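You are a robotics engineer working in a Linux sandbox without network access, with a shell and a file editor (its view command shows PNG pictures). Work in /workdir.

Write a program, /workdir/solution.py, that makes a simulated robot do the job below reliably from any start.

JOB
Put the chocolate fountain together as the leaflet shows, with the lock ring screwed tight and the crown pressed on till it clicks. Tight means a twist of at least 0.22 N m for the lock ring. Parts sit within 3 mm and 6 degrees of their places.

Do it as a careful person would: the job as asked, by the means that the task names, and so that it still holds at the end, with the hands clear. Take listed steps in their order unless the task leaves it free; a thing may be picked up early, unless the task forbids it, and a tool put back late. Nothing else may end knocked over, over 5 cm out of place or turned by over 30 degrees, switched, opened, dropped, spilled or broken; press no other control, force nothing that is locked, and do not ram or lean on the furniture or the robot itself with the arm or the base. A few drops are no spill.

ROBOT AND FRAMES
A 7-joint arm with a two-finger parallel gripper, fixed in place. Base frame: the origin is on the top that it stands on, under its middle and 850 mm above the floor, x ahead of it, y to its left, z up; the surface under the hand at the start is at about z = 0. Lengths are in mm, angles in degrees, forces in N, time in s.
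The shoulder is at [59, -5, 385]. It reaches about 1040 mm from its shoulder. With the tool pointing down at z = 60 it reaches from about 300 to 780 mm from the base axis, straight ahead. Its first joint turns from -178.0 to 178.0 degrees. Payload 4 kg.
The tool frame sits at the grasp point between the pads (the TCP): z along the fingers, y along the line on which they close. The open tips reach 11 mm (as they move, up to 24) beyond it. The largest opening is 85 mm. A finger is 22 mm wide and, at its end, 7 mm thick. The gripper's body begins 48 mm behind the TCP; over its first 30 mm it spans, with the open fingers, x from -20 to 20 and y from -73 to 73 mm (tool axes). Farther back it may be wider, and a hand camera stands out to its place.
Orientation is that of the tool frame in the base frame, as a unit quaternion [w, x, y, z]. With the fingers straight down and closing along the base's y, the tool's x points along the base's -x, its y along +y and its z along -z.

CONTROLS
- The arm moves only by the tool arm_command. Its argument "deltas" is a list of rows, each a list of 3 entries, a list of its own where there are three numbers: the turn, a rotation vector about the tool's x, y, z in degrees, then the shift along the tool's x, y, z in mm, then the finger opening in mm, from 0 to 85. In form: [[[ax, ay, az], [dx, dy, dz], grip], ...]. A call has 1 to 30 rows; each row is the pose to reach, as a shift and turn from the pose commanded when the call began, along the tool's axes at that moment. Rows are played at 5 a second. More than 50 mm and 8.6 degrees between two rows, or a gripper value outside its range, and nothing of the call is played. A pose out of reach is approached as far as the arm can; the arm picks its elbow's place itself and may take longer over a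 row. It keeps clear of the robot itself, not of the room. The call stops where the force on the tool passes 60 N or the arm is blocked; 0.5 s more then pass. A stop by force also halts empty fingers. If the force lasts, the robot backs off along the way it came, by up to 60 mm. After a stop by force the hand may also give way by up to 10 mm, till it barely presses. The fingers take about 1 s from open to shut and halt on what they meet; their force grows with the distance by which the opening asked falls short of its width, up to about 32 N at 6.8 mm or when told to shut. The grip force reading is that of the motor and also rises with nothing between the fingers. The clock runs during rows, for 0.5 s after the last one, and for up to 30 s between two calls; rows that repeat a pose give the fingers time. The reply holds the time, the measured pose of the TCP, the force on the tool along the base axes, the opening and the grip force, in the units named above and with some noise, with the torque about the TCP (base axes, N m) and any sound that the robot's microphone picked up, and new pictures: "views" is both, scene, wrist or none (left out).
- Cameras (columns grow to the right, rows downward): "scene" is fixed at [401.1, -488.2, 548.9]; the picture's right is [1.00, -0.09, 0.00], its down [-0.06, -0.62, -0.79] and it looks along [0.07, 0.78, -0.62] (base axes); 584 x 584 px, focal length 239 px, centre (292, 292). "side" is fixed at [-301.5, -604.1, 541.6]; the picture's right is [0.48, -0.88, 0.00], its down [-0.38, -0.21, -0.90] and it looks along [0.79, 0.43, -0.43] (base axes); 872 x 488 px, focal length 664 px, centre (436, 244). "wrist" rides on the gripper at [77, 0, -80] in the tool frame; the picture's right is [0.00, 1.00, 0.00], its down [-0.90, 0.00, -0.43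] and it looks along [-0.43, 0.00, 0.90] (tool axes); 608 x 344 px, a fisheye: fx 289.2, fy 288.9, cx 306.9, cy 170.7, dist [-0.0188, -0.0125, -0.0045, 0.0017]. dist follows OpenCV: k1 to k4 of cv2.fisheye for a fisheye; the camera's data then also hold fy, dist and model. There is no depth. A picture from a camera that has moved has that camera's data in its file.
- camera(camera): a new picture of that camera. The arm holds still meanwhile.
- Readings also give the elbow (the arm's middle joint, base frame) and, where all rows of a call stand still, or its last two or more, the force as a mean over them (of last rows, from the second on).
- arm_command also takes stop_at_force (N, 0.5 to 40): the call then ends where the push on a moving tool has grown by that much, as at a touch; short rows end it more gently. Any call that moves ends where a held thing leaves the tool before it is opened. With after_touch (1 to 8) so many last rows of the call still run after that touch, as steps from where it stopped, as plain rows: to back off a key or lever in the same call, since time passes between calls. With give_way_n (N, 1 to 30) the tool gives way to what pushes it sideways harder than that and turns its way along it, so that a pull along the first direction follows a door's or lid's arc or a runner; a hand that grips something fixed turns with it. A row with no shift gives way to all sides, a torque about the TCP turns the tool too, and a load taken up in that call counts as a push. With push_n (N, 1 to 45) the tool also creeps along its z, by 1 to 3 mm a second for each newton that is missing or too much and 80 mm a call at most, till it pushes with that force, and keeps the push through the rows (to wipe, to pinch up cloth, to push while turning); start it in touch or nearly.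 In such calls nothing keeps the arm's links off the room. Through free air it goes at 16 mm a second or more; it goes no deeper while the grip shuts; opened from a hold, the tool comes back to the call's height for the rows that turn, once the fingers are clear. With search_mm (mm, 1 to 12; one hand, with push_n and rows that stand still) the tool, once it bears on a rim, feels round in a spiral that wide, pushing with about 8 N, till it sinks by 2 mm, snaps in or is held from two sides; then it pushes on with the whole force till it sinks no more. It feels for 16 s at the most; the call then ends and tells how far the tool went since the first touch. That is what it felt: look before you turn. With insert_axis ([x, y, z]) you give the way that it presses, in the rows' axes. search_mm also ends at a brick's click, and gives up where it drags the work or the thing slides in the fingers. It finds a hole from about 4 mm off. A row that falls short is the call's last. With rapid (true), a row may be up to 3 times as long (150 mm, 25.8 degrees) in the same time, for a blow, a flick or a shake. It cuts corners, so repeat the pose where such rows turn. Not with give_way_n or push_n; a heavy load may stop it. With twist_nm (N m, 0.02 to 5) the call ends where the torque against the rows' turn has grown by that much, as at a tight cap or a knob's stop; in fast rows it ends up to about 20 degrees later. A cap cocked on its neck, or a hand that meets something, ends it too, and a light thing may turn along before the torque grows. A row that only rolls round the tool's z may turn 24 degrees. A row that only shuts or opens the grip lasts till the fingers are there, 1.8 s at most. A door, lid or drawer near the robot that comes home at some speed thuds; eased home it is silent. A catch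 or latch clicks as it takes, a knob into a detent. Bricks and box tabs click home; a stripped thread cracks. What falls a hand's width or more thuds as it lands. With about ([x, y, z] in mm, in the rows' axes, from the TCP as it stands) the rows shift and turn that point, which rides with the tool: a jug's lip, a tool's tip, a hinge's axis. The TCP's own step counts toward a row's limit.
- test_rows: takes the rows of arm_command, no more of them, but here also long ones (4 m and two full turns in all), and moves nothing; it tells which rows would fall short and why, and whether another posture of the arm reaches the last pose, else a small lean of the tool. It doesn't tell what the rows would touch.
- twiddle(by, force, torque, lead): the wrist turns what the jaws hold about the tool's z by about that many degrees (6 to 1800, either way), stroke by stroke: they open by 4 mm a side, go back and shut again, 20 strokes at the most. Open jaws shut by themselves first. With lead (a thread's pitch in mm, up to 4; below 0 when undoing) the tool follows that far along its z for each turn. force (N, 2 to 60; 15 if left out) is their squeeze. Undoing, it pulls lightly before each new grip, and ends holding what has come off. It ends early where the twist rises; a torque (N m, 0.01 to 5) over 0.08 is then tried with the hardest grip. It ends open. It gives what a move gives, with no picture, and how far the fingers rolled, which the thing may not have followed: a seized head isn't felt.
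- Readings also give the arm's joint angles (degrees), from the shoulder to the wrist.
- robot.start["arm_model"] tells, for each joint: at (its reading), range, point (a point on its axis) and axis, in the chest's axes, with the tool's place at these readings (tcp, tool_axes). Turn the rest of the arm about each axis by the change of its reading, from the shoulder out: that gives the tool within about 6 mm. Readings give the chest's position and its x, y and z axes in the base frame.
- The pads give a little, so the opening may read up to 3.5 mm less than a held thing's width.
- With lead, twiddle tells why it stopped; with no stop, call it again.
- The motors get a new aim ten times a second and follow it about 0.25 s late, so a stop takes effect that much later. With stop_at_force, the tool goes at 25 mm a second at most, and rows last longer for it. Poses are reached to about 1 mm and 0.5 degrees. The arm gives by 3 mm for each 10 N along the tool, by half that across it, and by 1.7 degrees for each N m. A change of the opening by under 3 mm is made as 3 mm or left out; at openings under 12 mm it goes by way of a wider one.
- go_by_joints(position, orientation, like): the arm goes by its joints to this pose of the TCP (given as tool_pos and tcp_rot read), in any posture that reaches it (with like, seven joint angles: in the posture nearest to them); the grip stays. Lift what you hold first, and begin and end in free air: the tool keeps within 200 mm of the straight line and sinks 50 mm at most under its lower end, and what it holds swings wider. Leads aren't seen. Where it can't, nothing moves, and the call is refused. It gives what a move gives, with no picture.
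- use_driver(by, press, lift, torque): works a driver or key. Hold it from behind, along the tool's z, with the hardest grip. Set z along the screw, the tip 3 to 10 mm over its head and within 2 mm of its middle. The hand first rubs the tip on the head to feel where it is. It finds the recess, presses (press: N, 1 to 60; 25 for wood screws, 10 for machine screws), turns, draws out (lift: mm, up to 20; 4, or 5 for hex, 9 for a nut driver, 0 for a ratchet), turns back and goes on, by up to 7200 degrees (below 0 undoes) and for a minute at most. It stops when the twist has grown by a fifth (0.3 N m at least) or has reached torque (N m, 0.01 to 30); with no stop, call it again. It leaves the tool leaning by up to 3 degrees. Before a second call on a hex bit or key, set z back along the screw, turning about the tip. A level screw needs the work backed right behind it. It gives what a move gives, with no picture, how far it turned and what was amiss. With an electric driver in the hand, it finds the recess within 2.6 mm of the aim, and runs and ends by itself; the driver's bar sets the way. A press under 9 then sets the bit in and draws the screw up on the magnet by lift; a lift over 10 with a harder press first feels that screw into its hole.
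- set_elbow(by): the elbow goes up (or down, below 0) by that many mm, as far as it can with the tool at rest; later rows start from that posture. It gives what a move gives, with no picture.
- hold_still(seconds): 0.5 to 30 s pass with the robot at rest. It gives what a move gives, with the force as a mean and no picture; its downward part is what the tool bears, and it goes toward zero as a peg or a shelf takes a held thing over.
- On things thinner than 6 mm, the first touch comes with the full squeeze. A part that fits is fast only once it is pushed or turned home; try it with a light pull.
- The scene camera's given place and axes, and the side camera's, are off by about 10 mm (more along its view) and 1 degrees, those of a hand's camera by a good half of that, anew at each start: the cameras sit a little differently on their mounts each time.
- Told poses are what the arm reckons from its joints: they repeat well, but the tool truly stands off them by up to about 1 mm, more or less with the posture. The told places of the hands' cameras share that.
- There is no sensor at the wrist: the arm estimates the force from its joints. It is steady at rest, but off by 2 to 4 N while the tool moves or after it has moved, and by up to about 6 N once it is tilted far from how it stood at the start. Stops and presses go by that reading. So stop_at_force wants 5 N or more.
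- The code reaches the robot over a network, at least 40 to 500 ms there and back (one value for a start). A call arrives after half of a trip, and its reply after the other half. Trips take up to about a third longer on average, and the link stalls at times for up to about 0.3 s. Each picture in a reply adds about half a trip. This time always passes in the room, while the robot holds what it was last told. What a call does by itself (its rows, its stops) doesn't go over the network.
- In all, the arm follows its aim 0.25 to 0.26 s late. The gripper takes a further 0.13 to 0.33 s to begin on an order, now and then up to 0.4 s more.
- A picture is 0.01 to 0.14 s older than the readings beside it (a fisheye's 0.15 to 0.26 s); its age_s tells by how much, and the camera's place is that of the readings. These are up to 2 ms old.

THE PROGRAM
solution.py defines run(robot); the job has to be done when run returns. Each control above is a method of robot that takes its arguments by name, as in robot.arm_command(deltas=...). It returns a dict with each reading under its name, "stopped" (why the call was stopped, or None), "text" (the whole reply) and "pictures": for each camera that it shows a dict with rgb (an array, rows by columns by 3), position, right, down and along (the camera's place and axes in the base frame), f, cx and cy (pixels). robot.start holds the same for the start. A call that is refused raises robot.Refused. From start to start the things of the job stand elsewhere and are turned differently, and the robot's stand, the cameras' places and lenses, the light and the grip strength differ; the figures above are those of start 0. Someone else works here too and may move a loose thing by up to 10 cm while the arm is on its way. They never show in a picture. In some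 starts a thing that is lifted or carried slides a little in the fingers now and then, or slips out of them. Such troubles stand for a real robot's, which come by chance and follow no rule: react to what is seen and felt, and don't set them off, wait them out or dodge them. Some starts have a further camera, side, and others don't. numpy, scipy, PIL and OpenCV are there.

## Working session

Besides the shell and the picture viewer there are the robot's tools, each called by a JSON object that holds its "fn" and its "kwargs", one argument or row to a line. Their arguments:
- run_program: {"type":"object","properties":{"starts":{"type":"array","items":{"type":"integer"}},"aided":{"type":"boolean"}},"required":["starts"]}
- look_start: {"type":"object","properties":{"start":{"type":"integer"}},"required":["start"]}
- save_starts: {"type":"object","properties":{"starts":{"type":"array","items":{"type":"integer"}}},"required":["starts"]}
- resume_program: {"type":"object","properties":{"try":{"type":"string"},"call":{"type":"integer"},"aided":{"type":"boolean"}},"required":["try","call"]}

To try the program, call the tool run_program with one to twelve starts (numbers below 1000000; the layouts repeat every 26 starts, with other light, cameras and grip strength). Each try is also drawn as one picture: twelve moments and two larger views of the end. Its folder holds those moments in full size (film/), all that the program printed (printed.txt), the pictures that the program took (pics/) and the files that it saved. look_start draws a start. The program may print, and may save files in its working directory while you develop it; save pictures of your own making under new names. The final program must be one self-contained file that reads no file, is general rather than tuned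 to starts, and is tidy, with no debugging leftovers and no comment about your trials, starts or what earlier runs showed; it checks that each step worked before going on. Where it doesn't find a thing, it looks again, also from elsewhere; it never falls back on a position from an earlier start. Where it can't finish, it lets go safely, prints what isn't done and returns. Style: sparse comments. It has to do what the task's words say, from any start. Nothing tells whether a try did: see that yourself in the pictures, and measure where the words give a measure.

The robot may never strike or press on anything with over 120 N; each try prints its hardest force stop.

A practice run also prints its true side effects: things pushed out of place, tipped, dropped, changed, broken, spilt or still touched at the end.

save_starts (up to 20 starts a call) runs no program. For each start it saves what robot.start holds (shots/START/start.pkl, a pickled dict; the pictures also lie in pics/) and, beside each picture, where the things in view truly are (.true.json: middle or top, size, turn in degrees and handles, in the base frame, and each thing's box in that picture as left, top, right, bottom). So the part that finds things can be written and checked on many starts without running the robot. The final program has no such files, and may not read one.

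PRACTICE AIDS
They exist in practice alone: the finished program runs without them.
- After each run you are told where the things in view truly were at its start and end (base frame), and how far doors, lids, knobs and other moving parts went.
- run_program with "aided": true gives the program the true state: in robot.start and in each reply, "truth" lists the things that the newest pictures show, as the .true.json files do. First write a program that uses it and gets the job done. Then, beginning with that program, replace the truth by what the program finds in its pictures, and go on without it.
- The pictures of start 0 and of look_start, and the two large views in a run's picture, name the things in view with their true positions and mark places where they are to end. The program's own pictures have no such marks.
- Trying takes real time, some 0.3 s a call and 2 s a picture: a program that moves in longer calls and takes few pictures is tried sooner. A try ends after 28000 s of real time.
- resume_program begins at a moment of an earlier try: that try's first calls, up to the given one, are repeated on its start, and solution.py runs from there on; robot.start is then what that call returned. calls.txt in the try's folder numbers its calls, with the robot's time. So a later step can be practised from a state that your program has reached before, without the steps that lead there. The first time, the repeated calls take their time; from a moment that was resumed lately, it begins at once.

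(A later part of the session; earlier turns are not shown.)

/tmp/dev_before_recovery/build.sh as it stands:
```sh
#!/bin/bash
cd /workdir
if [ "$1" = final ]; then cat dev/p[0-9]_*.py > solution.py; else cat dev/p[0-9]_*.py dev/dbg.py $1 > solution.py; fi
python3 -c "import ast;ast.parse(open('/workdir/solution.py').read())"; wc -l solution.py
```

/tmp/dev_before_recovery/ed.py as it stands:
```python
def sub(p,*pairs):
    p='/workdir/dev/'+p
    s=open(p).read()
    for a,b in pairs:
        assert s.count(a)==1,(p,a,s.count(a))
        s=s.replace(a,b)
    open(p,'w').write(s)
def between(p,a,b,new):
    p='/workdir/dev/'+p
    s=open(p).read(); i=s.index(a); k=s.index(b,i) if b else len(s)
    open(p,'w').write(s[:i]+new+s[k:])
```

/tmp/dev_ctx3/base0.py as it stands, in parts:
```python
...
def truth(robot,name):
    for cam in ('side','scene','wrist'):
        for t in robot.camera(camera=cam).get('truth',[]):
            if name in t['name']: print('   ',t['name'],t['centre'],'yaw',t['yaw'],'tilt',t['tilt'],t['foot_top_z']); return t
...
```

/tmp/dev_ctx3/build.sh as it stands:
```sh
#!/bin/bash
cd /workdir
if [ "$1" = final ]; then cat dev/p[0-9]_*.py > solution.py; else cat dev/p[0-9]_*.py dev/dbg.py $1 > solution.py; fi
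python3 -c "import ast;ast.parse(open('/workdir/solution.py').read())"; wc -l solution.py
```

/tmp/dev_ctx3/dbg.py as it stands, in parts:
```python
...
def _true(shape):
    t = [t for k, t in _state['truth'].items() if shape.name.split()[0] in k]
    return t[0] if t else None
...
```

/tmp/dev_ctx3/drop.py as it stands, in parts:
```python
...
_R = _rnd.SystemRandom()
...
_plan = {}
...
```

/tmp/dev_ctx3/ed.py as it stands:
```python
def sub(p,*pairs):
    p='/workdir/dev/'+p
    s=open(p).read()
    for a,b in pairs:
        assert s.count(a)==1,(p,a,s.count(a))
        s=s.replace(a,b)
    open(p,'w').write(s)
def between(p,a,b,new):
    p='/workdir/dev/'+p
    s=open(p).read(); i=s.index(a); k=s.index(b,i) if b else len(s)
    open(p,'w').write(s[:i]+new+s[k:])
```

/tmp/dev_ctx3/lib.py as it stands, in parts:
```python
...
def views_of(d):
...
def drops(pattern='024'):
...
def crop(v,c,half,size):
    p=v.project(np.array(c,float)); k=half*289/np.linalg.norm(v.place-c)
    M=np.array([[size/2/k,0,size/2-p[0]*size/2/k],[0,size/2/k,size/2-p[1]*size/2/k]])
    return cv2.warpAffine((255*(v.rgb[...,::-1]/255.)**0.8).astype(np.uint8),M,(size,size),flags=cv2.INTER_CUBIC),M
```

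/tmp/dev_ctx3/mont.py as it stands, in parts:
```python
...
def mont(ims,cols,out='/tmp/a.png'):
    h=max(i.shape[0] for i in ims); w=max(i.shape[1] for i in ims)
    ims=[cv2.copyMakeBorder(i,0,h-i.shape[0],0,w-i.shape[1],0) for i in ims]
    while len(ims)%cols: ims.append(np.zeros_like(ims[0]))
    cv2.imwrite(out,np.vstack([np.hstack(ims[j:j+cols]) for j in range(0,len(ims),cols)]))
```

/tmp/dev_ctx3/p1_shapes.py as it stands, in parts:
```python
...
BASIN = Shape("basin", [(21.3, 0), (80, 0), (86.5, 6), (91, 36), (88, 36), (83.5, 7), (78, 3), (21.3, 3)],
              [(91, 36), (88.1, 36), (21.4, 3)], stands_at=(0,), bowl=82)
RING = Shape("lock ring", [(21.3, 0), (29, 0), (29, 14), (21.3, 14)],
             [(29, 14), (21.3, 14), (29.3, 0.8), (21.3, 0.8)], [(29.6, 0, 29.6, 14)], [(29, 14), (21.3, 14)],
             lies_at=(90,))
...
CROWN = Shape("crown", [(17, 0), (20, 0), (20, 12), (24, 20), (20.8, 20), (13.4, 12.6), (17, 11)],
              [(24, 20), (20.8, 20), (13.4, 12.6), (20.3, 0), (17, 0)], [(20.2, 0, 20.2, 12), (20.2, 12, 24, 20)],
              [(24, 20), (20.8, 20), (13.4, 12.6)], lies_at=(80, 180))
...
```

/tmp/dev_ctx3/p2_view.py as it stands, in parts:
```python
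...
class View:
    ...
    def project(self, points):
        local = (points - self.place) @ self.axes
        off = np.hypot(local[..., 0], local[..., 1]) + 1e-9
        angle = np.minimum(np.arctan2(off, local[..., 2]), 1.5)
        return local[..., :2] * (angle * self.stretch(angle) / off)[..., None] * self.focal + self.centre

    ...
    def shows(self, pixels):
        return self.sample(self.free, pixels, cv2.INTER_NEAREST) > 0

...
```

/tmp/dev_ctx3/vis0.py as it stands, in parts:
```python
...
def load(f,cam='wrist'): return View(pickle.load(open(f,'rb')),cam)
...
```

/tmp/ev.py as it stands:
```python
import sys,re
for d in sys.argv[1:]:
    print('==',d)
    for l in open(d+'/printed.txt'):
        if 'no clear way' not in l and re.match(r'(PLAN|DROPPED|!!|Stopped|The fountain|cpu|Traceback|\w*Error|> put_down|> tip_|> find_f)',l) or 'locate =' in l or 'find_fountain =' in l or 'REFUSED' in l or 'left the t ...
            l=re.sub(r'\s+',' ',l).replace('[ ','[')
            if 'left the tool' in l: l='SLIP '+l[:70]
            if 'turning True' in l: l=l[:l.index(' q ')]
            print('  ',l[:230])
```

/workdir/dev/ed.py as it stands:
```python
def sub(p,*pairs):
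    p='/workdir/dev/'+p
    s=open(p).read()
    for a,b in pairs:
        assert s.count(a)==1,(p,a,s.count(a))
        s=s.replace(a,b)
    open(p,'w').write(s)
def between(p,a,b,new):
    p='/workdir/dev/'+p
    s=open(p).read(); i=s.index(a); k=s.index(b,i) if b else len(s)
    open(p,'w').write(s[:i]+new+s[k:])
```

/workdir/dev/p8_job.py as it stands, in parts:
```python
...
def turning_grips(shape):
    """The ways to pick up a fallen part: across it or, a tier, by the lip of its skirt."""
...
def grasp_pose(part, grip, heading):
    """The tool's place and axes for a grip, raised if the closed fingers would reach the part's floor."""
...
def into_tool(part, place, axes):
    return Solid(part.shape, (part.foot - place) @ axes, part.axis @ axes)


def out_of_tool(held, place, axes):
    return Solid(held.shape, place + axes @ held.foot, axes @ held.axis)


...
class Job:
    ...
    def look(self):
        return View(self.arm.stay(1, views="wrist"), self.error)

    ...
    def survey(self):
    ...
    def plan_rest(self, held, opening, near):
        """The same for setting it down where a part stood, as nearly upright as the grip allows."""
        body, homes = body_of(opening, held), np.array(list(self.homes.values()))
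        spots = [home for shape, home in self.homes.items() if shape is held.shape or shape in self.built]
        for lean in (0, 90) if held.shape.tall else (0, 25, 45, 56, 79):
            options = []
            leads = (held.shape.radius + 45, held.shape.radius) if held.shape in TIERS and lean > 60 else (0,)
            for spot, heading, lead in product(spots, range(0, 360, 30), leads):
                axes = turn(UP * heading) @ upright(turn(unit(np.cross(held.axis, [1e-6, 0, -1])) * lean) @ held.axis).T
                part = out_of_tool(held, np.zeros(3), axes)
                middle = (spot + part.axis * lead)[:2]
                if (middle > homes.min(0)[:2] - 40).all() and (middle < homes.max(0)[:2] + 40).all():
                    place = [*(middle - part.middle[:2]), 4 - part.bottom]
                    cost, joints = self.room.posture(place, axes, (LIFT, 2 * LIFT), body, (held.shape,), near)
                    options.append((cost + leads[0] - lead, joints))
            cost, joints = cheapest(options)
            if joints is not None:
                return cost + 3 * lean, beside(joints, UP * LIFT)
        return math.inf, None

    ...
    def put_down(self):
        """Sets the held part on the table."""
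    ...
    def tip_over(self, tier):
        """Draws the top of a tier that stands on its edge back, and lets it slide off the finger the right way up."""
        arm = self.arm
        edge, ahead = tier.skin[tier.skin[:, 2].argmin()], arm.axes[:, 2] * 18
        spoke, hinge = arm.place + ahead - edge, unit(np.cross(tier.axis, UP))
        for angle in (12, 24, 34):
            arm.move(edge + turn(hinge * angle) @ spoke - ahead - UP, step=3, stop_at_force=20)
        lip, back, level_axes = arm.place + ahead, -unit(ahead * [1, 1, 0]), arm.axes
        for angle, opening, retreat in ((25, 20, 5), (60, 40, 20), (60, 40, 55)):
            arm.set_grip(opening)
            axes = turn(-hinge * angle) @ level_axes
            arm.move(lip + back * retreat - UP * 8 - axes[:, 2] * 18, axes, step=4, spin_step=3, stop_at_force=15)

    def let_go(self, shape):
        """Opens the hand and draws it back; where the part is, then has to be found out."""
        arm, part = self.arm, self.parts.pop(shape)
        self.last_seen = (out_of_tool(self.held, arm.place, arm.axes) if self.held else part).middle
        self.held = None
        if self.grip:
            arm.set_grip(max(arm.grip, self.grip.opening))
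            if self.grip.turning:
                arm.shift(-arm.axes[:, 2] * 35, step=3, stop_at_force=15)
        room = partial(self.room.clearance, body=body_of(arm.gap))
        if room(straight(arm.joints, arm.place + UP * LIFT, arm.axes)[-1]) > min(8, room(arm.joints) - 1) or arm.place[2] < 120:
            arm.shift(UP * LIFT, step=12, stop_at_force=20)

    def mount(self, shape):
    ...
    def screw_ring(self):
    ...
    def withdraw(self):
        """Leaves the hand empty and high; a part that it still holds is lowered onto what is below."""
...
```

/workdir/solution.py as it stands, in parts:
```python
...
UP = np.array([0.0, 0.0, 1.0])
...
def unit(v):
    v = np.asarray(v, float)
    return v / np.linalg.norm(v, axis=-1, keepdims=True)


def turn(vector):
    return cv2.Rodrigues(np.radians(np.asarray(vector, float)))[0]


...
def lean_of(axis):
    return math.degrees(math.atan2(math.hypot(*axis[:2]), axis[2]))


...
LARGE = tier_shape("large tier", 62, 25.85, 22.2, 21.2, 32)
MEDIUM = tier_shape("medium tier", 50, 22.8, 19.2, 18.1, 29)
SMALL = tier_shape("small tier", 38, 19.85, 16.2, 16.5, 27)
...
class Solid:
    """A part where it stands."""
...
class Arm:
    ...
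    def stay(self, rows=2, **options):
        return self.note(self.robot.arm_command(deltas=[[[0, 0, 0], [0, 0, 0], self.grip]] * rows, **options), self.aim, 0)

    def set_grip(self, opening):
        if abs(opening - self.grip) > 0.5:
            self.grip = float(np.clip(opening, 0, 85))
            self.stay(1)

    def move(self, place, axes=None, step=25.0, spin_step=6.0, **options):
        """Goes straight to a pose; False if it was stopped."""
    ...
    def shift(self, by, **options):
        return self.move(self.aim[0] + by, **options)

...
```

{"fn": "resume_program", "kwargs": {
  "try": "029_start4",
  "call": 472,
  "aided": true
}}

```text
start 4: the program ran to its end; ended at 1018 s after 11 calls; force stops 0; side effects: none; picture: runs/031_start4/film.png
truly, at the start (base frame, mm): fountain base middle [433.0, -206.0, 48.0], turned 2.0 degrees; fountain basin middle [238.0, -144.0, 18.0], turned -1.0 degrees; fountain auger middle [100.0, -263.0, 78.0], turned 0.0 degrees; fountain column middle [100.0, -173.0, 80.0], turned 0.0 degrees; large fountain tier middle [605.0, -232.0, 18.0], turned 172.0 degrees; medium fountain tier middle [755.0, -228.0, 17.0], turned -2.0 degrees; small fountain tier middle [609.0, -65.0, 15.0], turned 95.0 degrees; lock ring middle [407.0, -50.0, 7.0], turned -25.0 degrees; fountain crown middle [762.0, -119.0, 12.0], turned -109.0 degrees; fountain leaflet middle [364.0, 132.0, 133.0], turned 0.0 degrees
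truly, at the end (base frame, mm): fountain base middle [433.0, -206.0, 48.0], turned 2.0 degrees; fountain basin middle [433.0, -203.0, 88.0], turned -37.0 degrees; fountain auger middle [433.0, -202.0, 148.0], turned 100.0 degrees; fountain column middle [433.0, -202.0, 150.0], turned 79.0 degrees; large fountain tier middle [433.0, -202.0, 126.0], turned -23.0 degrees; medium fountain tier middle [237.0, -93.0, 15.0], turned 177.0 degrees; small fountain tier middle [609.0, -65.0, 15.0], turned 95.0 degrees; lock ring middle [433.0, -202.0, 80.0], turned -34.0 degrees; fountain crown middle [762.0, -119.0, 12.0], turned -109.0 degrees; cake pillar middle [27.0, -213.0, 70.0], turned 0.0 degrees; yellow sugar rose middle [6.0, -273.0, 30.0], turned 0.0 degrees; cake pillar middle [-25.0, -213.0, 70.0], turned 0.0 degrees; yellow sugar rose middle [-55.0, -273.0, 30.0], turned 0.0 degrees; star topper middle [-86.0, -212.0, 54.0], turned 0.0 degrees; fountain leaflet middle [364.0, 132.0, 133.0], turned 0.0 degrees; pink sugar rose middle [-114.0, -273.0, 30.0], turned 0.0 degrees
start [ 239.1 -139.4   71.4] 6.7 [-0.3, -0.6, 3.5] [('med', [239.0, -81.0, 45.0], 44)]
True [ 0.   0.8 -0.5]
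25 [ 239.4 -142.3   68.3] 19.9 [-0.5, -1.2, 0.2] [('med', [239.0, -88.0, 39.0], 32)]
True [ 0.   0.4 -0.9]
60 [ 238.9 -148.4   78.3] 40.0 [0.7, -0.7, 1.2] [('med', [237.0, -93.0, 15.0], 0)]
True [ 0.   0.4 -0.9]
60 [ 238.4 -183.4   77.7] 40.0 [0.4, 0.0, -1.0] [('med', [237.0, -93.0, 15.0], 0)]
up [ 238.2 -183.7  132.5] 40.0 [0.2, -1.4, -1.0] [('med', [237.0, -93.0, 15.0], 0)]
```

```bash
cd /workdir; python3 - <<'EOF'
exec(open('/workdir/dev/ed.py').read())
between('p8_job.py','        for angle in (12, 24, 34):','    def let_go','''        for angle in (12, 24):
            arm.move(edge + turn(hinge * angle) @ spoke - ahead - UP, step=3, stop_at_force=20)
        lip, start = arm.place + ahead - UP * 8, arm.axes
        for angle, opening, back in ((25, 20, 8), (60, 40, 35)):
            axes = turn(-hinge * angle) @ start
            arm.set_grip(opening)
            arm.move(lip - unit(ahead) * back - axes[:, 2] * 18, axes, step=4, spin_step=3, stop_at_force=15)

''')
sub('p8_job.py',('(held.shape.radius + 45, held.shape.radius) if','(held.shape.radius, 10) if'))
EOF
cat > dev/ex13.py <<'EOF'


def run(robot):
    np.set_printoptions(suppress=True, precision=1, linewidth=200)
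    job = Job(robot); arm = job.arm; arm.grip = 0
    def show(tag):
        r = arm.stay(1, views="both")
        print(tag, arm.place, arm.gap, r['contact_force'], [(t['name'][:3], t['centre'], t['tilt']) for t in r['truth'] if 'tier' in t['name'] and np.linalg.norm(t['centre'] - arm.place) < 180])
    show('start')
    shape = LARGE if arm.place[2] > 110 else SMALL if arm.place[2] < 85 else MEDIUM
    grip = [g for c, g in turning_grips(shape) if c == 40 and (g.axes.T @ UP) @ arm.axes[2] > -2]
    helds = [into_tool(Solid(shape, [0, 0, 0]), *grasp_pose(Solid(shape, [0, 0, 0]), g, 0)) for g in grip]
    part = min((out_of_tool(h, arm.place, arm.axes) for h in helds), key=lambda p: p.middle[2])
    print(shape.name, part.middle, lean_of(part.axis), part.bottom)
    job.tip_over(part); show('tipped')
    arm.shift(-arm.axes[:, 2] * 35, step=3, stop_at_force=15)
    arm.shift(UP * 55, step=12, stop_at_force=20); show('up')
EOF
cat dev/p[0-9]_*.py dev/ex13.py > solution.py; f=runs/029_start10/printed.txt; grep -B1 "> tip_over" $f | grep "#" | cut -c1-140 | head -3; grep -n "553.5 s" runs/029_start4/calls.txt
```

```text
   #325 arm_c 12 {'stop_at_force': 6} t835.3 p[279.5, -148.5, 119.6] F[0.4, -1.9, 3.3] gap 2.7 q3 1.3 H[ -0.6 -32.9  65. ] tilt 56 
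   #464 arm_c 11 {'stop_at_force': 6} t1167.5 p[275.1, -154.7, 96.1] F[1.5, -2.2, 3.3] gap 4.3 q3 1.4 H[  1.6 -31.5  49.7] tilt 65 
   #518 arm_c 12 {'stop_at_force': 6} t1307.3 p[275.9, -155.0, 95.7] F[-1.2, -1.2, 3.5] gap 4.3 q3 -0.9 H[ 3.5 31.3 51.3] tilt 65 
260:260 553.5 s arm_command
```

{"fn": "resume_program", "kwargs": {
  "try": "029_start4",
  "call": 260,
  "aided": true
}}

```text
start 4: the program ran to its end; ended at 574 s after 11 calls; force stops 0; side effects: none; picture: runs/032_start4/film.png
truly, at the start (base frame, mm): fountain base middle [433.0, -206.0, 48.0], turned 2.0 degrees; fountain basin middle [238.0, -144.0, 18.0], turned -1.0 degrees; fountain auger middle [100.0, -263.0, 78.0], turned 0.0 degrees; fountain column middle [100.0, -173.0, 80.0], turned 0.0 degrees; large fountain tier middle [605.0, -232.0, 18.0], turned 172.0 degrees; medium fountain tier middle [755.0, -228.0, 17.0], turned -2.0 degrees; small fountain tier middle [609.0, -65.0, 15.0], turned 95.0 degrees; lock ring middle [407.0, -50.0, 7.0], turned -25.0 degrees; fountain crown middle [762.0, -119.0, 12.0], turned -109.0 degrees; fountain leaflet middle [364.0, 132.0, 133.0], turned 0.0 degrees
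truly, at the end (base frame, mm): fountain base middle [433.0, -206.0, 48.0], turned 2.0 degrees; fountain basin middle [433.0, -203.0, 88.0], turned -37.0 degrees; fountain auger middle [433.0, -202.0, 148.0], turned 100.0 degrees; fountain column middle [433.0, -203.0, 150.0], turned 79.0 degrees; large fountain tier middle [263.0, -100.0, 16.0], turned -15.0 degrees; medium fountain tier middle [755.0, -228.0, 17.0], turned -2.0 degrees; small fountain tier middle [609.0, -65.0, 15.0], turned 95.0 degrees; lock ring middle [433.0, -202.0, 80.0], turned -34.0 degrees; fountain crown middle [762.0, -119.0, 12.0], turned -109.0 degrees; cake pillar middle [27.0, -213.0, 70.0], turned 0.0 degrees; cake pillar middle [-25.0, -213.0, 70.0], turned 0.0 degrees; yellow sugar rose middle [6.0, -273.0, 30.0], turned 0.0 degrees; fountain leaflet middle [364.0, 132.0, 133.0], turned 0.0 degrees; yellow sugar rose middle [-55.0, -273.0, 30.0], turned 0.0 degrees; star topper middle [-86.0, -212.0, 54.0], turned 0.0 degrees; pink sugar rose middle [-114.0, -273.0, 30.0], turned 0.0 degrees
start [271.5 -89.  120. ] 2.0 [-1.3, 1.1, -1.0] [('lar', [303.0, -37.0, 78.0], 57)]
large tier [291.2 -54.9  62.8] 79.63654876386934 -1.062398464862511
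tipped [ 236.2 -149.5  112.4] 40.0 [-0.6, 0.1, 0.4] [('lar', [263.0, -100.0, 16.0], 0)]
up [ 228.3 -161.1  199.4] 40.0 [0.7, 0.0, -0.4] []
```

```bash
cd /workdir; f=runs/029_start10/printed.txt; grep -B1 "> tip_over" $f | grep "#" | cut -c1-140 | sed -n 4,8p; for t in $(grep -B1 "> tip_over" $f | grep "#" | sed -n 4,8p | grep -o " t[0-9]*\.[0-9]" | tr -d ' t'); do grep " $t s" runs/029_start10/calls.txt; done; grep -n "def tip_over" -A14 dev/p8_job.py
```

```text
   #579 arm_c 11 {'stop_at_force': 6} t1471.6 p[274.8, -155.0, 96.1] F[0.0, -3.8, 4.1] gap 2.3 q3 1.6 H[ 15.5 -31.4  50.2] tilt 65 
   #634 arm_c 11 {'stop_at_force': 6} t1604.9 p[274.8, -153.7, 96.2] F[-0.1, -1.7, 2.8] gap 3.5 q3 -1.0 H[-1.5 31.6 50.7] tilt 65 
   #696 arm_c 11 {'stop_at_force': 6} t1759.4 p[212.5, -152.6, 87.0] F[0.8, -3.6, 0.7] gap 4.7 q3 -0.4 H[ 8.2 31.6 52.3] tilt 67 
   #843 arm_c 11 {'stop_at_force': 6} t2111.4 p[803.2, 3.9, 73.8] F[0.0, -1.0, 3.5] gap 3.5 q3 0.6 H[-0.9 30.6 37. ] tilt 79 
   #891 arm_c 11 {'stop_at_force': 6} t2226.9 p[802.5, 5.0, 73.6] F[0.7, -1.0, 4.5] gap 3.5 q3 0.3 H[-1.1 30.4 36.8] tilt 80 
579 1471.6 s arm_command
634 1604.9 s arm_command
696 1759.4 s arm_command
843 2111.4 s arm_command
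891 2226.9 s arm_command
492:    def tip_over(self, tier):
493-        """Draws the top of a tier that stands on its edge back, and lets it slide off the finger the right way up."""
494-        arm = self.arm
495-        edge, ahead = tier.skin[tier.skin[:, 2].argmin()], arm.axes[:, 2] * 18
496-        spoke, hinge = arm.place + ahead - edge, unit(np.cross(tier.axis, UP))
497-        for angle in (12, 24):
498-            arm.move(edge + turn(hinge * angle) @ spoke - ahead - UP, step=3, stop_at_force=20)
499-        lip, start = arm.place + ahead - UP * 8, arm.axes
500-        for angle, opening, back in ((25, 20, 8), (60, 40, 35)):
501-            axes = turn(-hinge * angle) @ start
502-            arm.set_grip(opening)
503-            arm.move(lip - unit(ahead) * back - axes[:, 2] * 18, axes, step=4, spin_step=3, stop_at_force=15)
504-
505-    def let_go(self, shape):
506-        """Opens the hand and draws it back; where the part is, then has to be found out."""
```

{"fn": "resume_program", "kwargs": {
  "try": "029_start10",
  "call": 843,
  "aided": true
}}

```text
start 10: the program ran to its end; ended at 2138 s after 11 calls; force stops 0; side effects: none; picture: runs/033_start10/film.png
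truly, at the start (base frame, mm): fountain base middle [436.0, -235.0, 48.0], turned -175.0 degrees; fountain basin middle [248.0, -203.0, 18.0], turned 0.0 degrees; fountain auger middle [100.0, -263.0, 78.0], turned 0.0 degrees; fountain column middle [100.0, -173.0, 80.0], turned 0.0 degrees; large fountain tier middle [615.0, -210.0, 18.0], turned -2.0 degrees; medium fountain tier middle [779.0, -204.0, 17.0], turned -63.0 degrees; small fountain tier middle [777.0, -37.0, 15.0], turned 93.0 degrees; lock ring middle [670.0, 34.0, 7.0], turned 70.0 degrees; fountain crown middle [403.0, -76.0, 10.0], turned -131.0 degrees; fountain leaflet middle [393.0, 121.0, 133.0], turned 0.0 degrees
truly, at the end (base frame, mm): fountain base middle [436.0, -235.0, 48.0], turned -175.0 degrees; fountain basin middle [437.0, -239.0, 88.0], turned -20.0 degrees; fountain auger middle [436.0, -239.0, 148.0], turned 103.0 degrees; fountain column middle [437.0, -239.0, 150.0], turned 103.0 degrees; large fountain tier middle [437.0, -239.0, 126.0], turned 154.0 degrees; medium fountain tier middle [436.0, -239.0, 160.0], turned -37.0 degrees; small fountain tier middle [844.0, 71.0, 14.0], turned -136.0 degrees; lock ring middle [436.0, -239.0, 80.0], turned 20.0 degrees; fountain crown middle [403.0, -75.0, 10.0], turned -131.0 degrees; fountain leaflet middle [393.0, 121.0, 133.0], turned 0.0 degrees
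start [803.3   3.7  74.4] 3.5 [0.3, -0.8, 3.4] [('sma', [819.0, 33.0, 40.0], 80)]
small tier [819.9  32.3  40.8] 78.90692943357833 0.9060786481737608
tipped [778.  -41.1  80.2] 40.2 [0.1, -0.2, 0.4] [('sma', [844.0, 71.0, 14.0], 180)]
up [770.7 -53.6 167.1] 40.2 [0.5, 0.2, 0.5] []
```

```bash
cd /workdir; grep -A7 "#843 " runs/029_start10/printed.txt | cut -c1-160; python3 - <<'EOF'
s=open('/workdir/dev/ex13.py').read()
s=s.replace("    job.tip_over(part)","""    move = arm.move
    def moved(*a, **k):
        ok = move(*a, **k); show('  move ' + str(ok)); return ok
    arm.move = moved
    grip0 = arm.set_grip
    def gripped(o): grip0(o); show('  grip')
    arm.set_grip = gripped
    job.tip_over(part)""")
open('/workdir/dev/ex13.py','w').write(s)
EOF
cat dev/p[0-9]_*.py dev/ex13.py > solution.py
```

```text
   #843 arm_c 11 {'stop_at_force': 6} t2111.4 p[803.2, 3.9, 73.8] F[0.0, -1.0, 3.5] gap 3.5 q3 0.6 H[-0.9 30.6 37. ] tilt 79 
> tip_over 
   #844 arm_c 6 {'stop_at_force': 20} t2113.5 p[796.4, -8.2, 72.7] F[0.8, 1.0, 7.0] gap 3.5 q3 0.6 H[-1.2 29.9 36.6] tilt 78 
   #845 arm_c 6 {'stop_at_force': 20} t2115.7 p[790.1, -20.9, 70.4] F[0.4, 1.0, 15.4] gap 4.3 q3 0.6 H[-1.3 27.7 40.3] tilt 70 
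   #846 arm_c 7 {'stop_at_force': 20} t2118.1 p[784.2, -33.5, 58.1] F[-0.6, -5.0, 19.1] gap 7.0 q3 1.1 H[-1.  16.8 49.9] tilt 48 
> let_go small tier
   #847 arm_c 1  t2120.5 p[784.4, -33.1, 60.7] F[0.5, -1.2, 2.9] gap 19.9 q3 0.7  
   #848 arm_c 12 {'stop_at_force': 15} t2122.2 p[784.6, -31.9, 58.3] F[0.5, -1.6, 4.1] gap 19.9 q3 0.9  stopped in row 3: the force on the tool changed by as mu
```

{"fn": "resume_program", "kwargs": {
  "try": "029_start10",
  "call": 843,
  "aided": true
}}

```text
start 10: the program ran to its end; ended at 2150 s after 19 calls; force stops 0; side effects: none; picture: runs/034_start10/film.png
truly, at the start (base frame, mm): fountain base middle [436.0, -235.0, 48.0], turned -175.0 degrees; fountain basin middle [248.0, -203.0, 18.0], turned 0.0 degrees; fountain auger middle [100.0, -263.0, 78.0], turned 0.0 degrees; fountain column middle [100.0, -173.0, 80.0], turned 0.0 degrees; large fountain tier middle [615.0, -210.0, 18.0], turned -2.0 degrees; medium fountain tier middle [779.0, -204.0, 17.0], turned -63.0 degrees; small fountain tier middle [777.0, -37.0, 15.0], turned 93.0 degrees; lock ring middle [670.0, 34.0, 7.0], turned 70.0 degrees; fountain crown middle [403.0, -76.0, 10.0], turned -131.0 degrees; fountain leaflet middle [393.0, 121.0, 133.0], turned 0.0 degrees
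truly, at the end (base frame, mm): fountain base middle [436.0, -235.0, 48.0], turned -175.0 degrees; fountain basin middle [437.0, -239.0, 88.0], turned -20.0 degrees; fountain auger middle [436.0, -239.0, 148.0], turned 103.0 degrees; fountain column middle [437.0, -239.0, 150.0], turned 103.0 degrees; large fountain tier middle [437.0, -239.0, 126.0], turned 154.0 degrees; medium fountain tier middle [436.0, -239.0, 160.0], turned -37.0 degrees; small fountain tier middle [843.0, 72.0, 14.0], turned -136.0 degrees; lock ring middle [436.0, -239.0, 80.0], turned 20.0 degrees; fountain crown middle [403.0, -75.0, 10.0], turned -131.0 degrees; fountain leaflet middle [393.0, 121.0, 133.0], turned 0.0 degrees
start [803.3   3.7  74.4] 3.5 [0.2, -1.0, 3.5] [('sma', [819.0, 33.0, 40.0], 80)]
small tier [819.9  32.3  40.8] 78.90692943357833 0.9060786481737608
  move True [796.   -8.6  72.9] 3.5 [1.4, 0.7, 5.5] [('sma', [812.0, 21.0, 39.0], 78)]
  move False [790.8 -19.6  70.7] 4.3 [0.9, 1.5, 12.0] [('sma', [809.0, 13.0, 39.0], 72)]
  grip [790.9 -19.6  71.9] 19.9 [0.9, -0.8, 1.6] [('sma', [843.0, 72.0, 14.0], 180)]
  move False [785.8 -25.5  61. ] 19.9 [1.3, 0.2, 2.7] [('sma', [843.0, 72.0, 14.0], 180)]
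  grip [785.8 -25.5  61.1] 40.2 [1.5, 0.1, 2.8] [('sma', [843.0, 72.0, 14.0], 180)]
  move True [778.2 -40.8  81.3] 40.2 [0.8, -0.1, -0.9] [('sma', [843.0, 72.0, 14.0], 180)]
tipped [778.2 -40.8  81.4] 40.2 [0.6, -0.1, -0.8] [('sma', [843.0, 72.0, 14.0], 180)]
  move True [770.2 -53.1 112.7] 40.2 [0.6, 0.6, 1.3] [('sma', [843.0, 72.0, 14.0], 180)]
  move True [770.6 -52.8 167.7] 40.2 [1.3, 1.7, -0.5] []
up [770.6 -52.8 167.7] 40.2 [1.5, 1.6, -0.6] []
```

```bash
cd /workdir; python3 - <<'EOF'
exec(open('/workdir/dev/ed.py').read())
sub('p8_job.py',('''        for angle in (12, 24):
            arm.move(edge + turn(hinge * angle) @ spoke - ahead - UP, step=3, stop_at_force=20)
''','''        for angle in (12, 24, 34):
            arm.move(edge + turn(hinge * angle) @ spoke - ahead - UP, step=3, stop_at_force=20)
'''),('lip, start = arm.place + ahead - UP * 8, arm.axes','lip, start = arm.place + ahead, arm.axes'),
('''((25, 20, 8), (60, 40, 35))''','''((25, 18, 10), (60, 40, 35))'''))
s=open('/workdir/dev/ex13.py').read()
s=s.replace("ok = move(*a, **k);","ok = move(*a, **k); print('     ', a[0], arm.reading['stopped'], arm.reading['joint angles'], [l for l in arm.reading['text'].split('\\n') if 'reach' in l or 'row' in l]);")
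open('/workdir/dev/ex13.py','w').write(s)
EOF
cat dev/p[0-9]_*.py dev/ex13.py > solution.py
```

```text
(no output)
```

{"fn": "resume_program", "kwargs": {
  "try": "029_start10",
  "call": 843,
  "aided": true
}}

```text
start 10: the program ran to its end; ended at 2155 s after 21 calls; force stops 0; side effects: none; picture: runs/035_start10/film.png
truly, at the start (base frame, mm): fountain base middle [436.0, -235.0, 48.0], turned -175.0 degrees; fountain basin middle [248.0, -203.0, 18.0], turned 0.0 degrees; fountain auger middle [100.0, -263.0, 78.0], turned 0.0 degrees; fountain column middle [100.0, -173.0, 80.0], turned 0.0 degrees; large fountain tier middle [615.0, -210.0, 18.0], turned -2.0 degrees; medium fountain tier middle [779.0, -204.0, 17.0], turned -63.0 degrees; small fountain tier middle [777.0, -37.0, 15.0], turned 93.0 degrees; lock ring middle [670.0, 34.0, 7.0], turned 70.0 degrees; fountain crown middle [403.0, -76.0, 10.0], turned -131.0 degrees; fountain leaflet middle [393.0, 121.0, 133.0], turned 0.0 degrees
truly, at the end (base frame, mm): 
start [803.3   3.7  74.4] 3.5 [0.2, -1.0, 3.5] [('sma', [819.0, 33.0, 40.0], 80)]
small tier [819.9  32.3  40.8] 78.90692943357833 0.9060786481737608
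      [795.7  -8.8  69.9] None [-25.1, 97.4, 0.7, 37.9, -90.1, 81.7, 44.0] []
  move True [796.1  -8.3  72.9] 3.5 [1.0, 0.3, 5.7] [('sma', [812.0, 21.0, 39.0], 79)]
      [788.6 -20.4  63.5] None [-26.4, 98.8, 0.5, 35.9, -89.7, 83.3, 43.8] []
  move False [790.7 -20.3  70.6] 4.3 [0.8, 1.2, 12.1] [('sma', [808.0, 12.0, 39.0], 72)]
      [783.4 -29.   56. ] None [-27.8, 100.5, 0.8, 33.5, -89.0, 84.9, 43.4] []
  move False [783.2 -35.4  63.6] 5.9 [-5.0, -4.8, 23.9] [('sma', [804.0, 4.0, 38.0], 57)]
  grip [783.3 -34.7  65.9] 17.9 [1.0, -1.0, 2.0] [('sma', [799.0, -7.0, 39.0], 62)]
      [779.3 -42.   71.6] None [-19.7, 82.1, 11.2, 53.4, -80.0, 68.7, 38.9] []
  move False [777.1 -37.4  53.7] 19.5 [-0.5, 0.8, 2.5] [('sma', [781.0, -32.0, 37.0], 51)]
  grip [777.2 -37.4  53.4] 40.6 [0.1, 0.3, 2.3] [('sma', [777.0, -36.0, 35.0], 43)]
      [770.7 -56.4  82. ] None [-4.2, 72.4, 29.6, 51.4, -59.7, 65.3, 11.1] []
  move True [770.2 -56.5  81.9] 40.6 [1.7, 0.3, -0.1] []
tipped [770.3 -56.5  81.9] 40.6 [1.5, 0.4, 0.0] []
      [763.  -69.4 113.7] None [-5.1, 69.1, 29.9, 52.9, -58.3, 67.4, 11.4] []
  move True [763.  -69.4 114.1] 40.6 [0.8, 1.1, 0.6] []
      [763.  -69.5 168.5] None [-4.6, 65.0, 32.0, 51.7, -57.1, 72.2, 8.3] []
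  move True [763.  -69.7 168.7] 40.6 [1.5, 0.6, 1.4] []
up [763.1 -69.7 168.8] 40.6 [1.4, 0.5, 1.4] []
```

```bash
cd /workdir; ls runs/035_start10/pics | head -40 | tr '\n' ' '; python3 - <<'EOF'
exec(open('/workdir/dev/lib.py').read())
import json
fs=sorted(glob.glob('runs/035_start10/pics/*scene.png')); out=[]
for f in fs[-11:]:
    J=json.load(open(f[:-4]+'.json')); im=cv2.imread(f)
    d=np.array([770,-60,50.])-J['position']; u=J['cx']+J['f']*(d@J['right'])/(d@J['along']); v=J['cy']+J['f']*(d@J['down'])/(d@J['along'])
    c=cv2.getRectSubPix(im,(130,130),(u,v)); out.append(cv2.resize(c,None,fx=2.4,fy=2.4,interpolation=cv2.INTER_CUBIC))
mont(out,4)
EOF
cat dev/mont.py | head -20
```

```text
910_scene.json 910_scene.png 910_wrist.json 910_wrist.png 912_scene.json 912_scene.png 912_wrist.json 912_wrist.png 914_scene.json 914_scene.png 914_wrist.json 914_wrist.png 916_scene.json 916_scene.png 916_wrist.json 916_wrist.png 918_scene.json 918_scene.png 918_wrist.json 918_wrist.png 920_scene.json 920_scene.png 920_wrist.json 920_wrist.png 922_scene.json 922_scene.png 922_wrist.json 922_wrist.png 924_scene.json 924_scene.png 924_wrist.json 924_wrist.png 925_scene.json 925_scene.png 925_wrist.json 925_wrist.png 927_scene.json 927_scene.png 927_wrist.json 927_wrist.png import cv2, numpy as np, sys
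def mont(ims,cols,out='/tmp/a.png'):
    h=max(i.shape[0] for i in ims); w=max(i.shape[1] for i in ims)
    ims=[cv2.copyMakeBorder(i,0,h-i.shape[0],0,w-i.shape[1],0) for i in ims]
    while len(ims)%cols: ims.append(np.zeros_like(ims[0]))
    cv2.imwrite(out,np.vstack([np.hstack(ims[j:j+cols]) for j in range(0,len(ims),cols)]))
```

View /tmp/a.png

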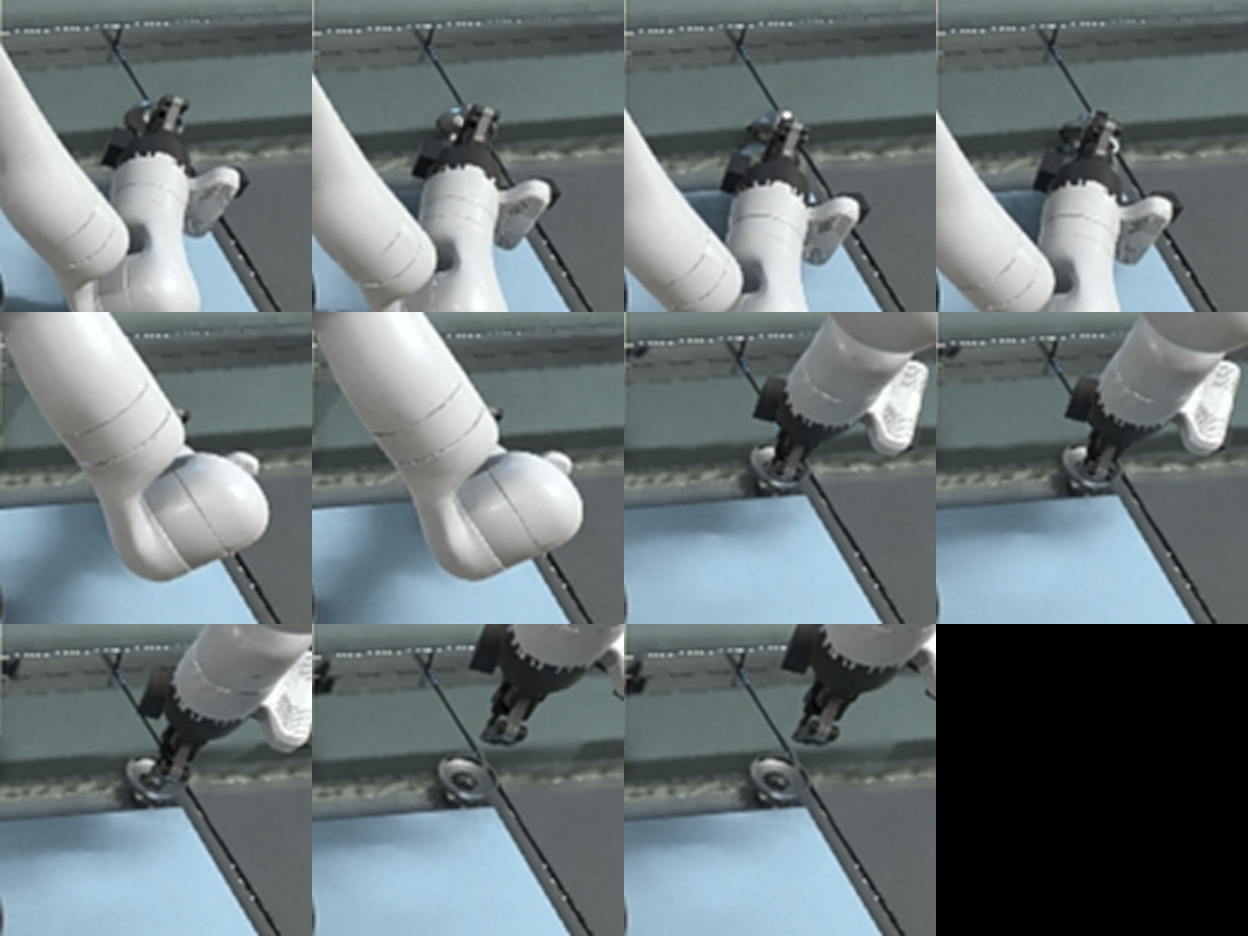

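```bash
cd /workdir; cat /tmp/ring.py | head -20; python3 - <<'EOF'
exec(open('/workdir/dev/lib.py').read())
out=[]
for D in drops():
    if D['shape'] is RING:
        c=np.array(D['truth']['centre'],float)
        V=sorted([v for v in D['views'] if v.shows(v.project(c[None]))[0]],key=lambda v:np.linalg.norm(v.place-c))[:2]
        out+=[crop(v,c,45,300)[0] for v in V]
        X=views_of(D['dir'])
        near=[v for v in X if RING in v.truth and v.truth[RING]['tilt']<3 and v.truth[RING]['centre'][2]<12]
        near=sorted(near,key=lambda v:np.linalg.norm(v.place-v.truth[RING]['centre']))
        out+=[crop(v,v.truth[RING]['centre'],45,300)[0] for v in (near[0],near[2])]
mont(out,4)
EOF
```

```text
import re,sys
for d in sys.argv[1:]:
    L=open(d+'/printed.txt').read().split('\n'); out=[]
    try: i=[k for k,l in enumerate(L) if l.startswith('> screw_ring')][0]
    except: continue
    on=False
    for l in L[i+1:]:
        if l.startswith('>') : break
        if 'twidd' in l: on=True
        m=re.search(r"p\[\S+ \S+ (\S+)\].*T\[\S+ \S+ (\S+)\] roll (\S+) (.*)",l)
        if on and m:
            b=re.search(r"'base', (\S+),",l); r=re.search(r"'ring', (\S+), (\S+)\)",l)
            tag='W' if 'twidd' in l else 'T' if 'twist_nm' in l else 'p' if 'push_n' in l else ''
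            row=re.search(r'in row (\d+)',l)
            out.append(f"{tag}{'!' if 'rose' in l else ''}{row[1] if row else ''}:{m[2]}"+(f"[{float(b[1]):.0f},{float(r[1]):.0f},z{m[1]}]" if tag in('W','T','p') and b and r else ''))
    print(d[-7:],*out[1:-2])Traceback (most recent call last):
  File "<stdin>", line 11, in <module>
IndexError: list index out of range
```

View /tmp/a.png

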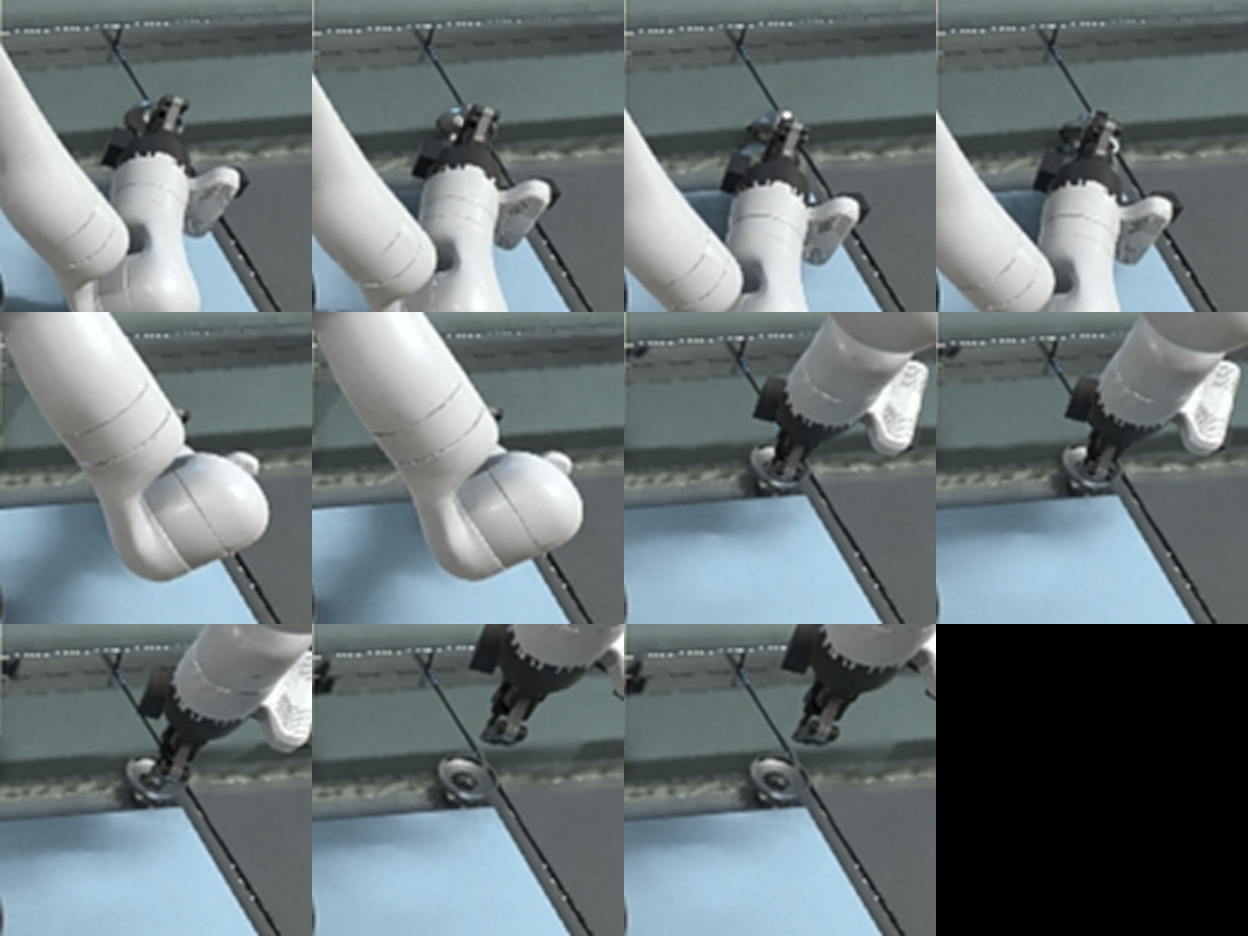

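```bash
cd /workdir; cat > dev/quick.py <<'EOF'
# ---- practice harness: drops the crown and the ring on the basin's rim, recovers them, screws the ring
_plan.clear()
class _Done(Exception): pass
_put1 = Job.put_on
def _put2(self, shape):
    if shape in _plan or shape in (BASIN, RING): return _put1(self, shape)
    self.look(); print('RECOVERED', shape.name, _true(shape) and _true(shape)['tilt'])
    self.put_down(); self.parts[shape] = Solid(shape, self.last_seen * [1, 1, 0]); raise _Done()
Job.put_on = _put2
def _run0(robot):
    job = Job(robot); job.survey(); job.mount(BASIN)
    for shape in (CROWN, CROWN, SMALL, RING):
        _plan[shape] = ('r', _R.uniform(88, 88 + shape.radius * 0.8))
        try: job.mount(shape)
        except _Done: pass
        except Trouble as t:
            print('Stopped', t)
            if shape is CROWN and shape not in job.parts: job.parts.pop(shape, None); continue
    print('RING', _true(RING))
    job.screw_ring(); print('RING', _true(RING))
    job.withdraw()
EOF
dev/build.sh "dev/drop.py dev/quick.py"; sed -i 's/(PLAN|DROPPED/(PLAN|RECOVERED|RING|DROPPED/' /tmp/ev.py
```

```text
1713 solution.py
```

{"fn": "run_program", "kwargs": {
  "starts": [0,2,5,11],
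  "aided": true
}}

```text
start 0: the program ran to its end; ended at 3714 s after 1588 calls; force stops 0; side effects: cf crown on the floor; picture: runs/036_start0/film.png
truly, at the start (base frame, mm): fountain base middle [436.0, -216.0, 48.0], turned -3.0 degrees; fountain basin middle [244.0, -194.0, 18.0], turned 3.0 degrees; fountain auger middle [100.0, -263.0, 78.0], turned 0.0 degrees; fountain column middle [100.0, -173.0, 80.0], turned 0.0 degrees; large fountain tier middle [623.0, -203.0, 18.0], turned 5.0 degrees; medium fountain tier middle [796.0, -299.0, 16.0], turned 49.0 degrees; small fountain tier middle [712.0, 51.0, 14.0], turned 169.0 degrees; lock ring middle [533.0, -74.0, 8.0], turned -160.0 degrees; fountain crown middle [767.0, -184.0, 12.0], turned -83.0 degrees; fountain leaflet middle [392.0, 107.0, 133.0], turned 0.0 degrees
truly, at the end (base frame, mm): fountain base middle [436.0, -216.0, 48.0], turned -3.0 degrees; fountain basin middle [436.0, -212.0, 88.0], turned -15.0 degrees; fountain auger middle [100.0, -263.0, 78.0], turned 0.0 degrees; fountain column middle [100.0, -173.0, 80.0], turned 0.0 degrees; large fountain tier middle [623.0, -203.0, 18.0], turned 5.0 degrees; medium fountain tier middle [796.0, -299.0, 16.0], turned 49.0 degrees; small fountain tier middle [710.0, 51.0, 14.0], turned -101.0 degrees; lock ring middle [526.0, -142.0, 8.0], turned 70.0 degrees; fountain crown middle [628.0, -698.0, -828.0], turned 85.0 degrees

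start 2: the program ran to its end; ended at 6011 s after 2481 calls; force stops 0; side effects: none; picture: runs/036_start2/film.png
truly, at the start (base frame, mm): fountain base middle [618.0, 23.0, 48.0], turned -177.0 degrees; fountain basin middle [805.0, 69.0, 18.0], turned -178.0 degrees; fountain auger middle [950.0, 113.0, 78.0], turned 180.0 degrees; fountain column middle [759.0, -97.0, 72.0], turned 1.0 degrees; large fountain tier middle [438.0, 83.0, 18.0], turned 180.0 degrees; medium fountain tier middle [277.0, 118.0, 17.0], turned 27.0 degrees; small fountain tier middle [327.0, -148.0, 14.0], turned -73.0 degrees; lock ring middle [454.0, -28.0, 9.0], turned -94.0 degrees; fountain crown middle [376.0, -24.0, 12.0], turned 88.0 degrees
truly, at the end (base frame, mm): fountain base middle [618.0, 23.0, 48.0], turned 179.0 degrees; fountain basin middle [618.0, 19.0, 88.0], turned 155.0 degrees; fountain auger middle [950.0, 113.0, 78.0], turned 180.0 degrees; fountain column middle [759.0, -97.0, 72.0], turned 1.0 degrees; large fountain tier middle [438.0, 83.0, 18.0], turned 180.0 degrees; medium fountain tier middle [277.0, 118.0, 17.0], turned 27.0 degrees; small fountain tier middle [806.0, 70.0, 14.0], turned -43.0 degrees; lock ring middle [618.0, 19.0, 80.0], turned -10.0 degrees; fountain crown middle [531.0, -26.0, 11.0], turned 113.0 degrees; fountain leaflet middle [695.0, -251.0, 133.0], turned 177.0 degrees

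start 5: the program ran to its end; ended at 5782 s after 2307 calls; force stops 0; side effects: none; picture: runs/036_start5/film.png
truly, at the start (base frame, mm): fountain base middle [395.0, -207.0, 48.0], turned 0.0 degrees; fountain basin middle [201.0, -176.0, 18.0], turned 9.0 degrees; fountain auger middle [50.0, -263.0, 78.0], turned 0.0 degrees; fountain column middle [50.0, -173.0, 80.0], turned 0.0 degrees; large fountain tier middle [562.0, -233.0, 18.0], turned 0.0 degrees; medium fountain tier middle [769.0, -238.0, 17.0], turned 135.0 degrees; small fountain tier middle [643.0, -130.0, 16.0], turned 0.0 degrees; lock ring middle [628.0, -34.0, 7.0], turned 46.0 degrees; fountain crown middle [437.0, -77.0, 10.0], turned 168.0 degrees; yellow sugar rose middle [-44.0, -273.0, 30.0], turned 0.0 degrees; cake pillar middle [-23.0, -213.0, 70.0], turned 0.0 degrees
truly, at the end (base frame, mm):

start 11: the program ran to its end; ended at 5547 s after 2372 calls; force stops 0; side effects: none; picture: runs/036_start11/film.png
truly, at the start (base frame, mm): fountain base middle [436.0, -202.0, 48.0], turned -5.0 degrees; fountain basin middle [243.0, -214.0, 18.0], turned 2.0 degrees; fountain auger middle [100.0, -263.0, 78.0], turned 0.0 degrees; fountain column middle [100.0, -173.0, 80.0], turned 0.0 degrees; large fountain tier middle [612.0, -233.0, 18.0], turned 0.0 degrees; medium fountain tier middle [743.0, -236.0, 17.0], turned 4.0 degrees; small fountain tier middle [689.0, -127.0, 16.0], turned -4.0 degrees; lock ring middle [686.0, 14.0, 7.0], turned 155.0 degrees; fountain crown middle [386.0, -59.0, 10.0], turned 124.0 degrees
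truly, at the end (base frame, mm): fountain base middle [436.0, -202.0, 48.0], turned -5.0 degrees; fountain basin middle [436.0, -198.0, 88.0], turned 0.0 degrees; fountain auger middle [100.0, -263.0, 78.0], turned 0.0 degrees; fountain column middle [100.0, -173.0, 80.0], turned 0.0 degrees; large fountain tier middle [612.0, -233.0, 18.0], turned 0.0 degrees; medium fountain tier middle [743.0, -236.0, 17.0], turned 4.0 degrees; small fountain tier middle [689.0, -127.0, 16.0], turned 115.0 degrees; lock ring middle [515.0, -117.0, 8.0], turned 150.0 degrees; fountain crown middle [650.0, -186.0, 21.0], turned 10.0 degrees; fountain leaflet middle [377.0, 111.0, 133.0], turned 5.0 degrees
```

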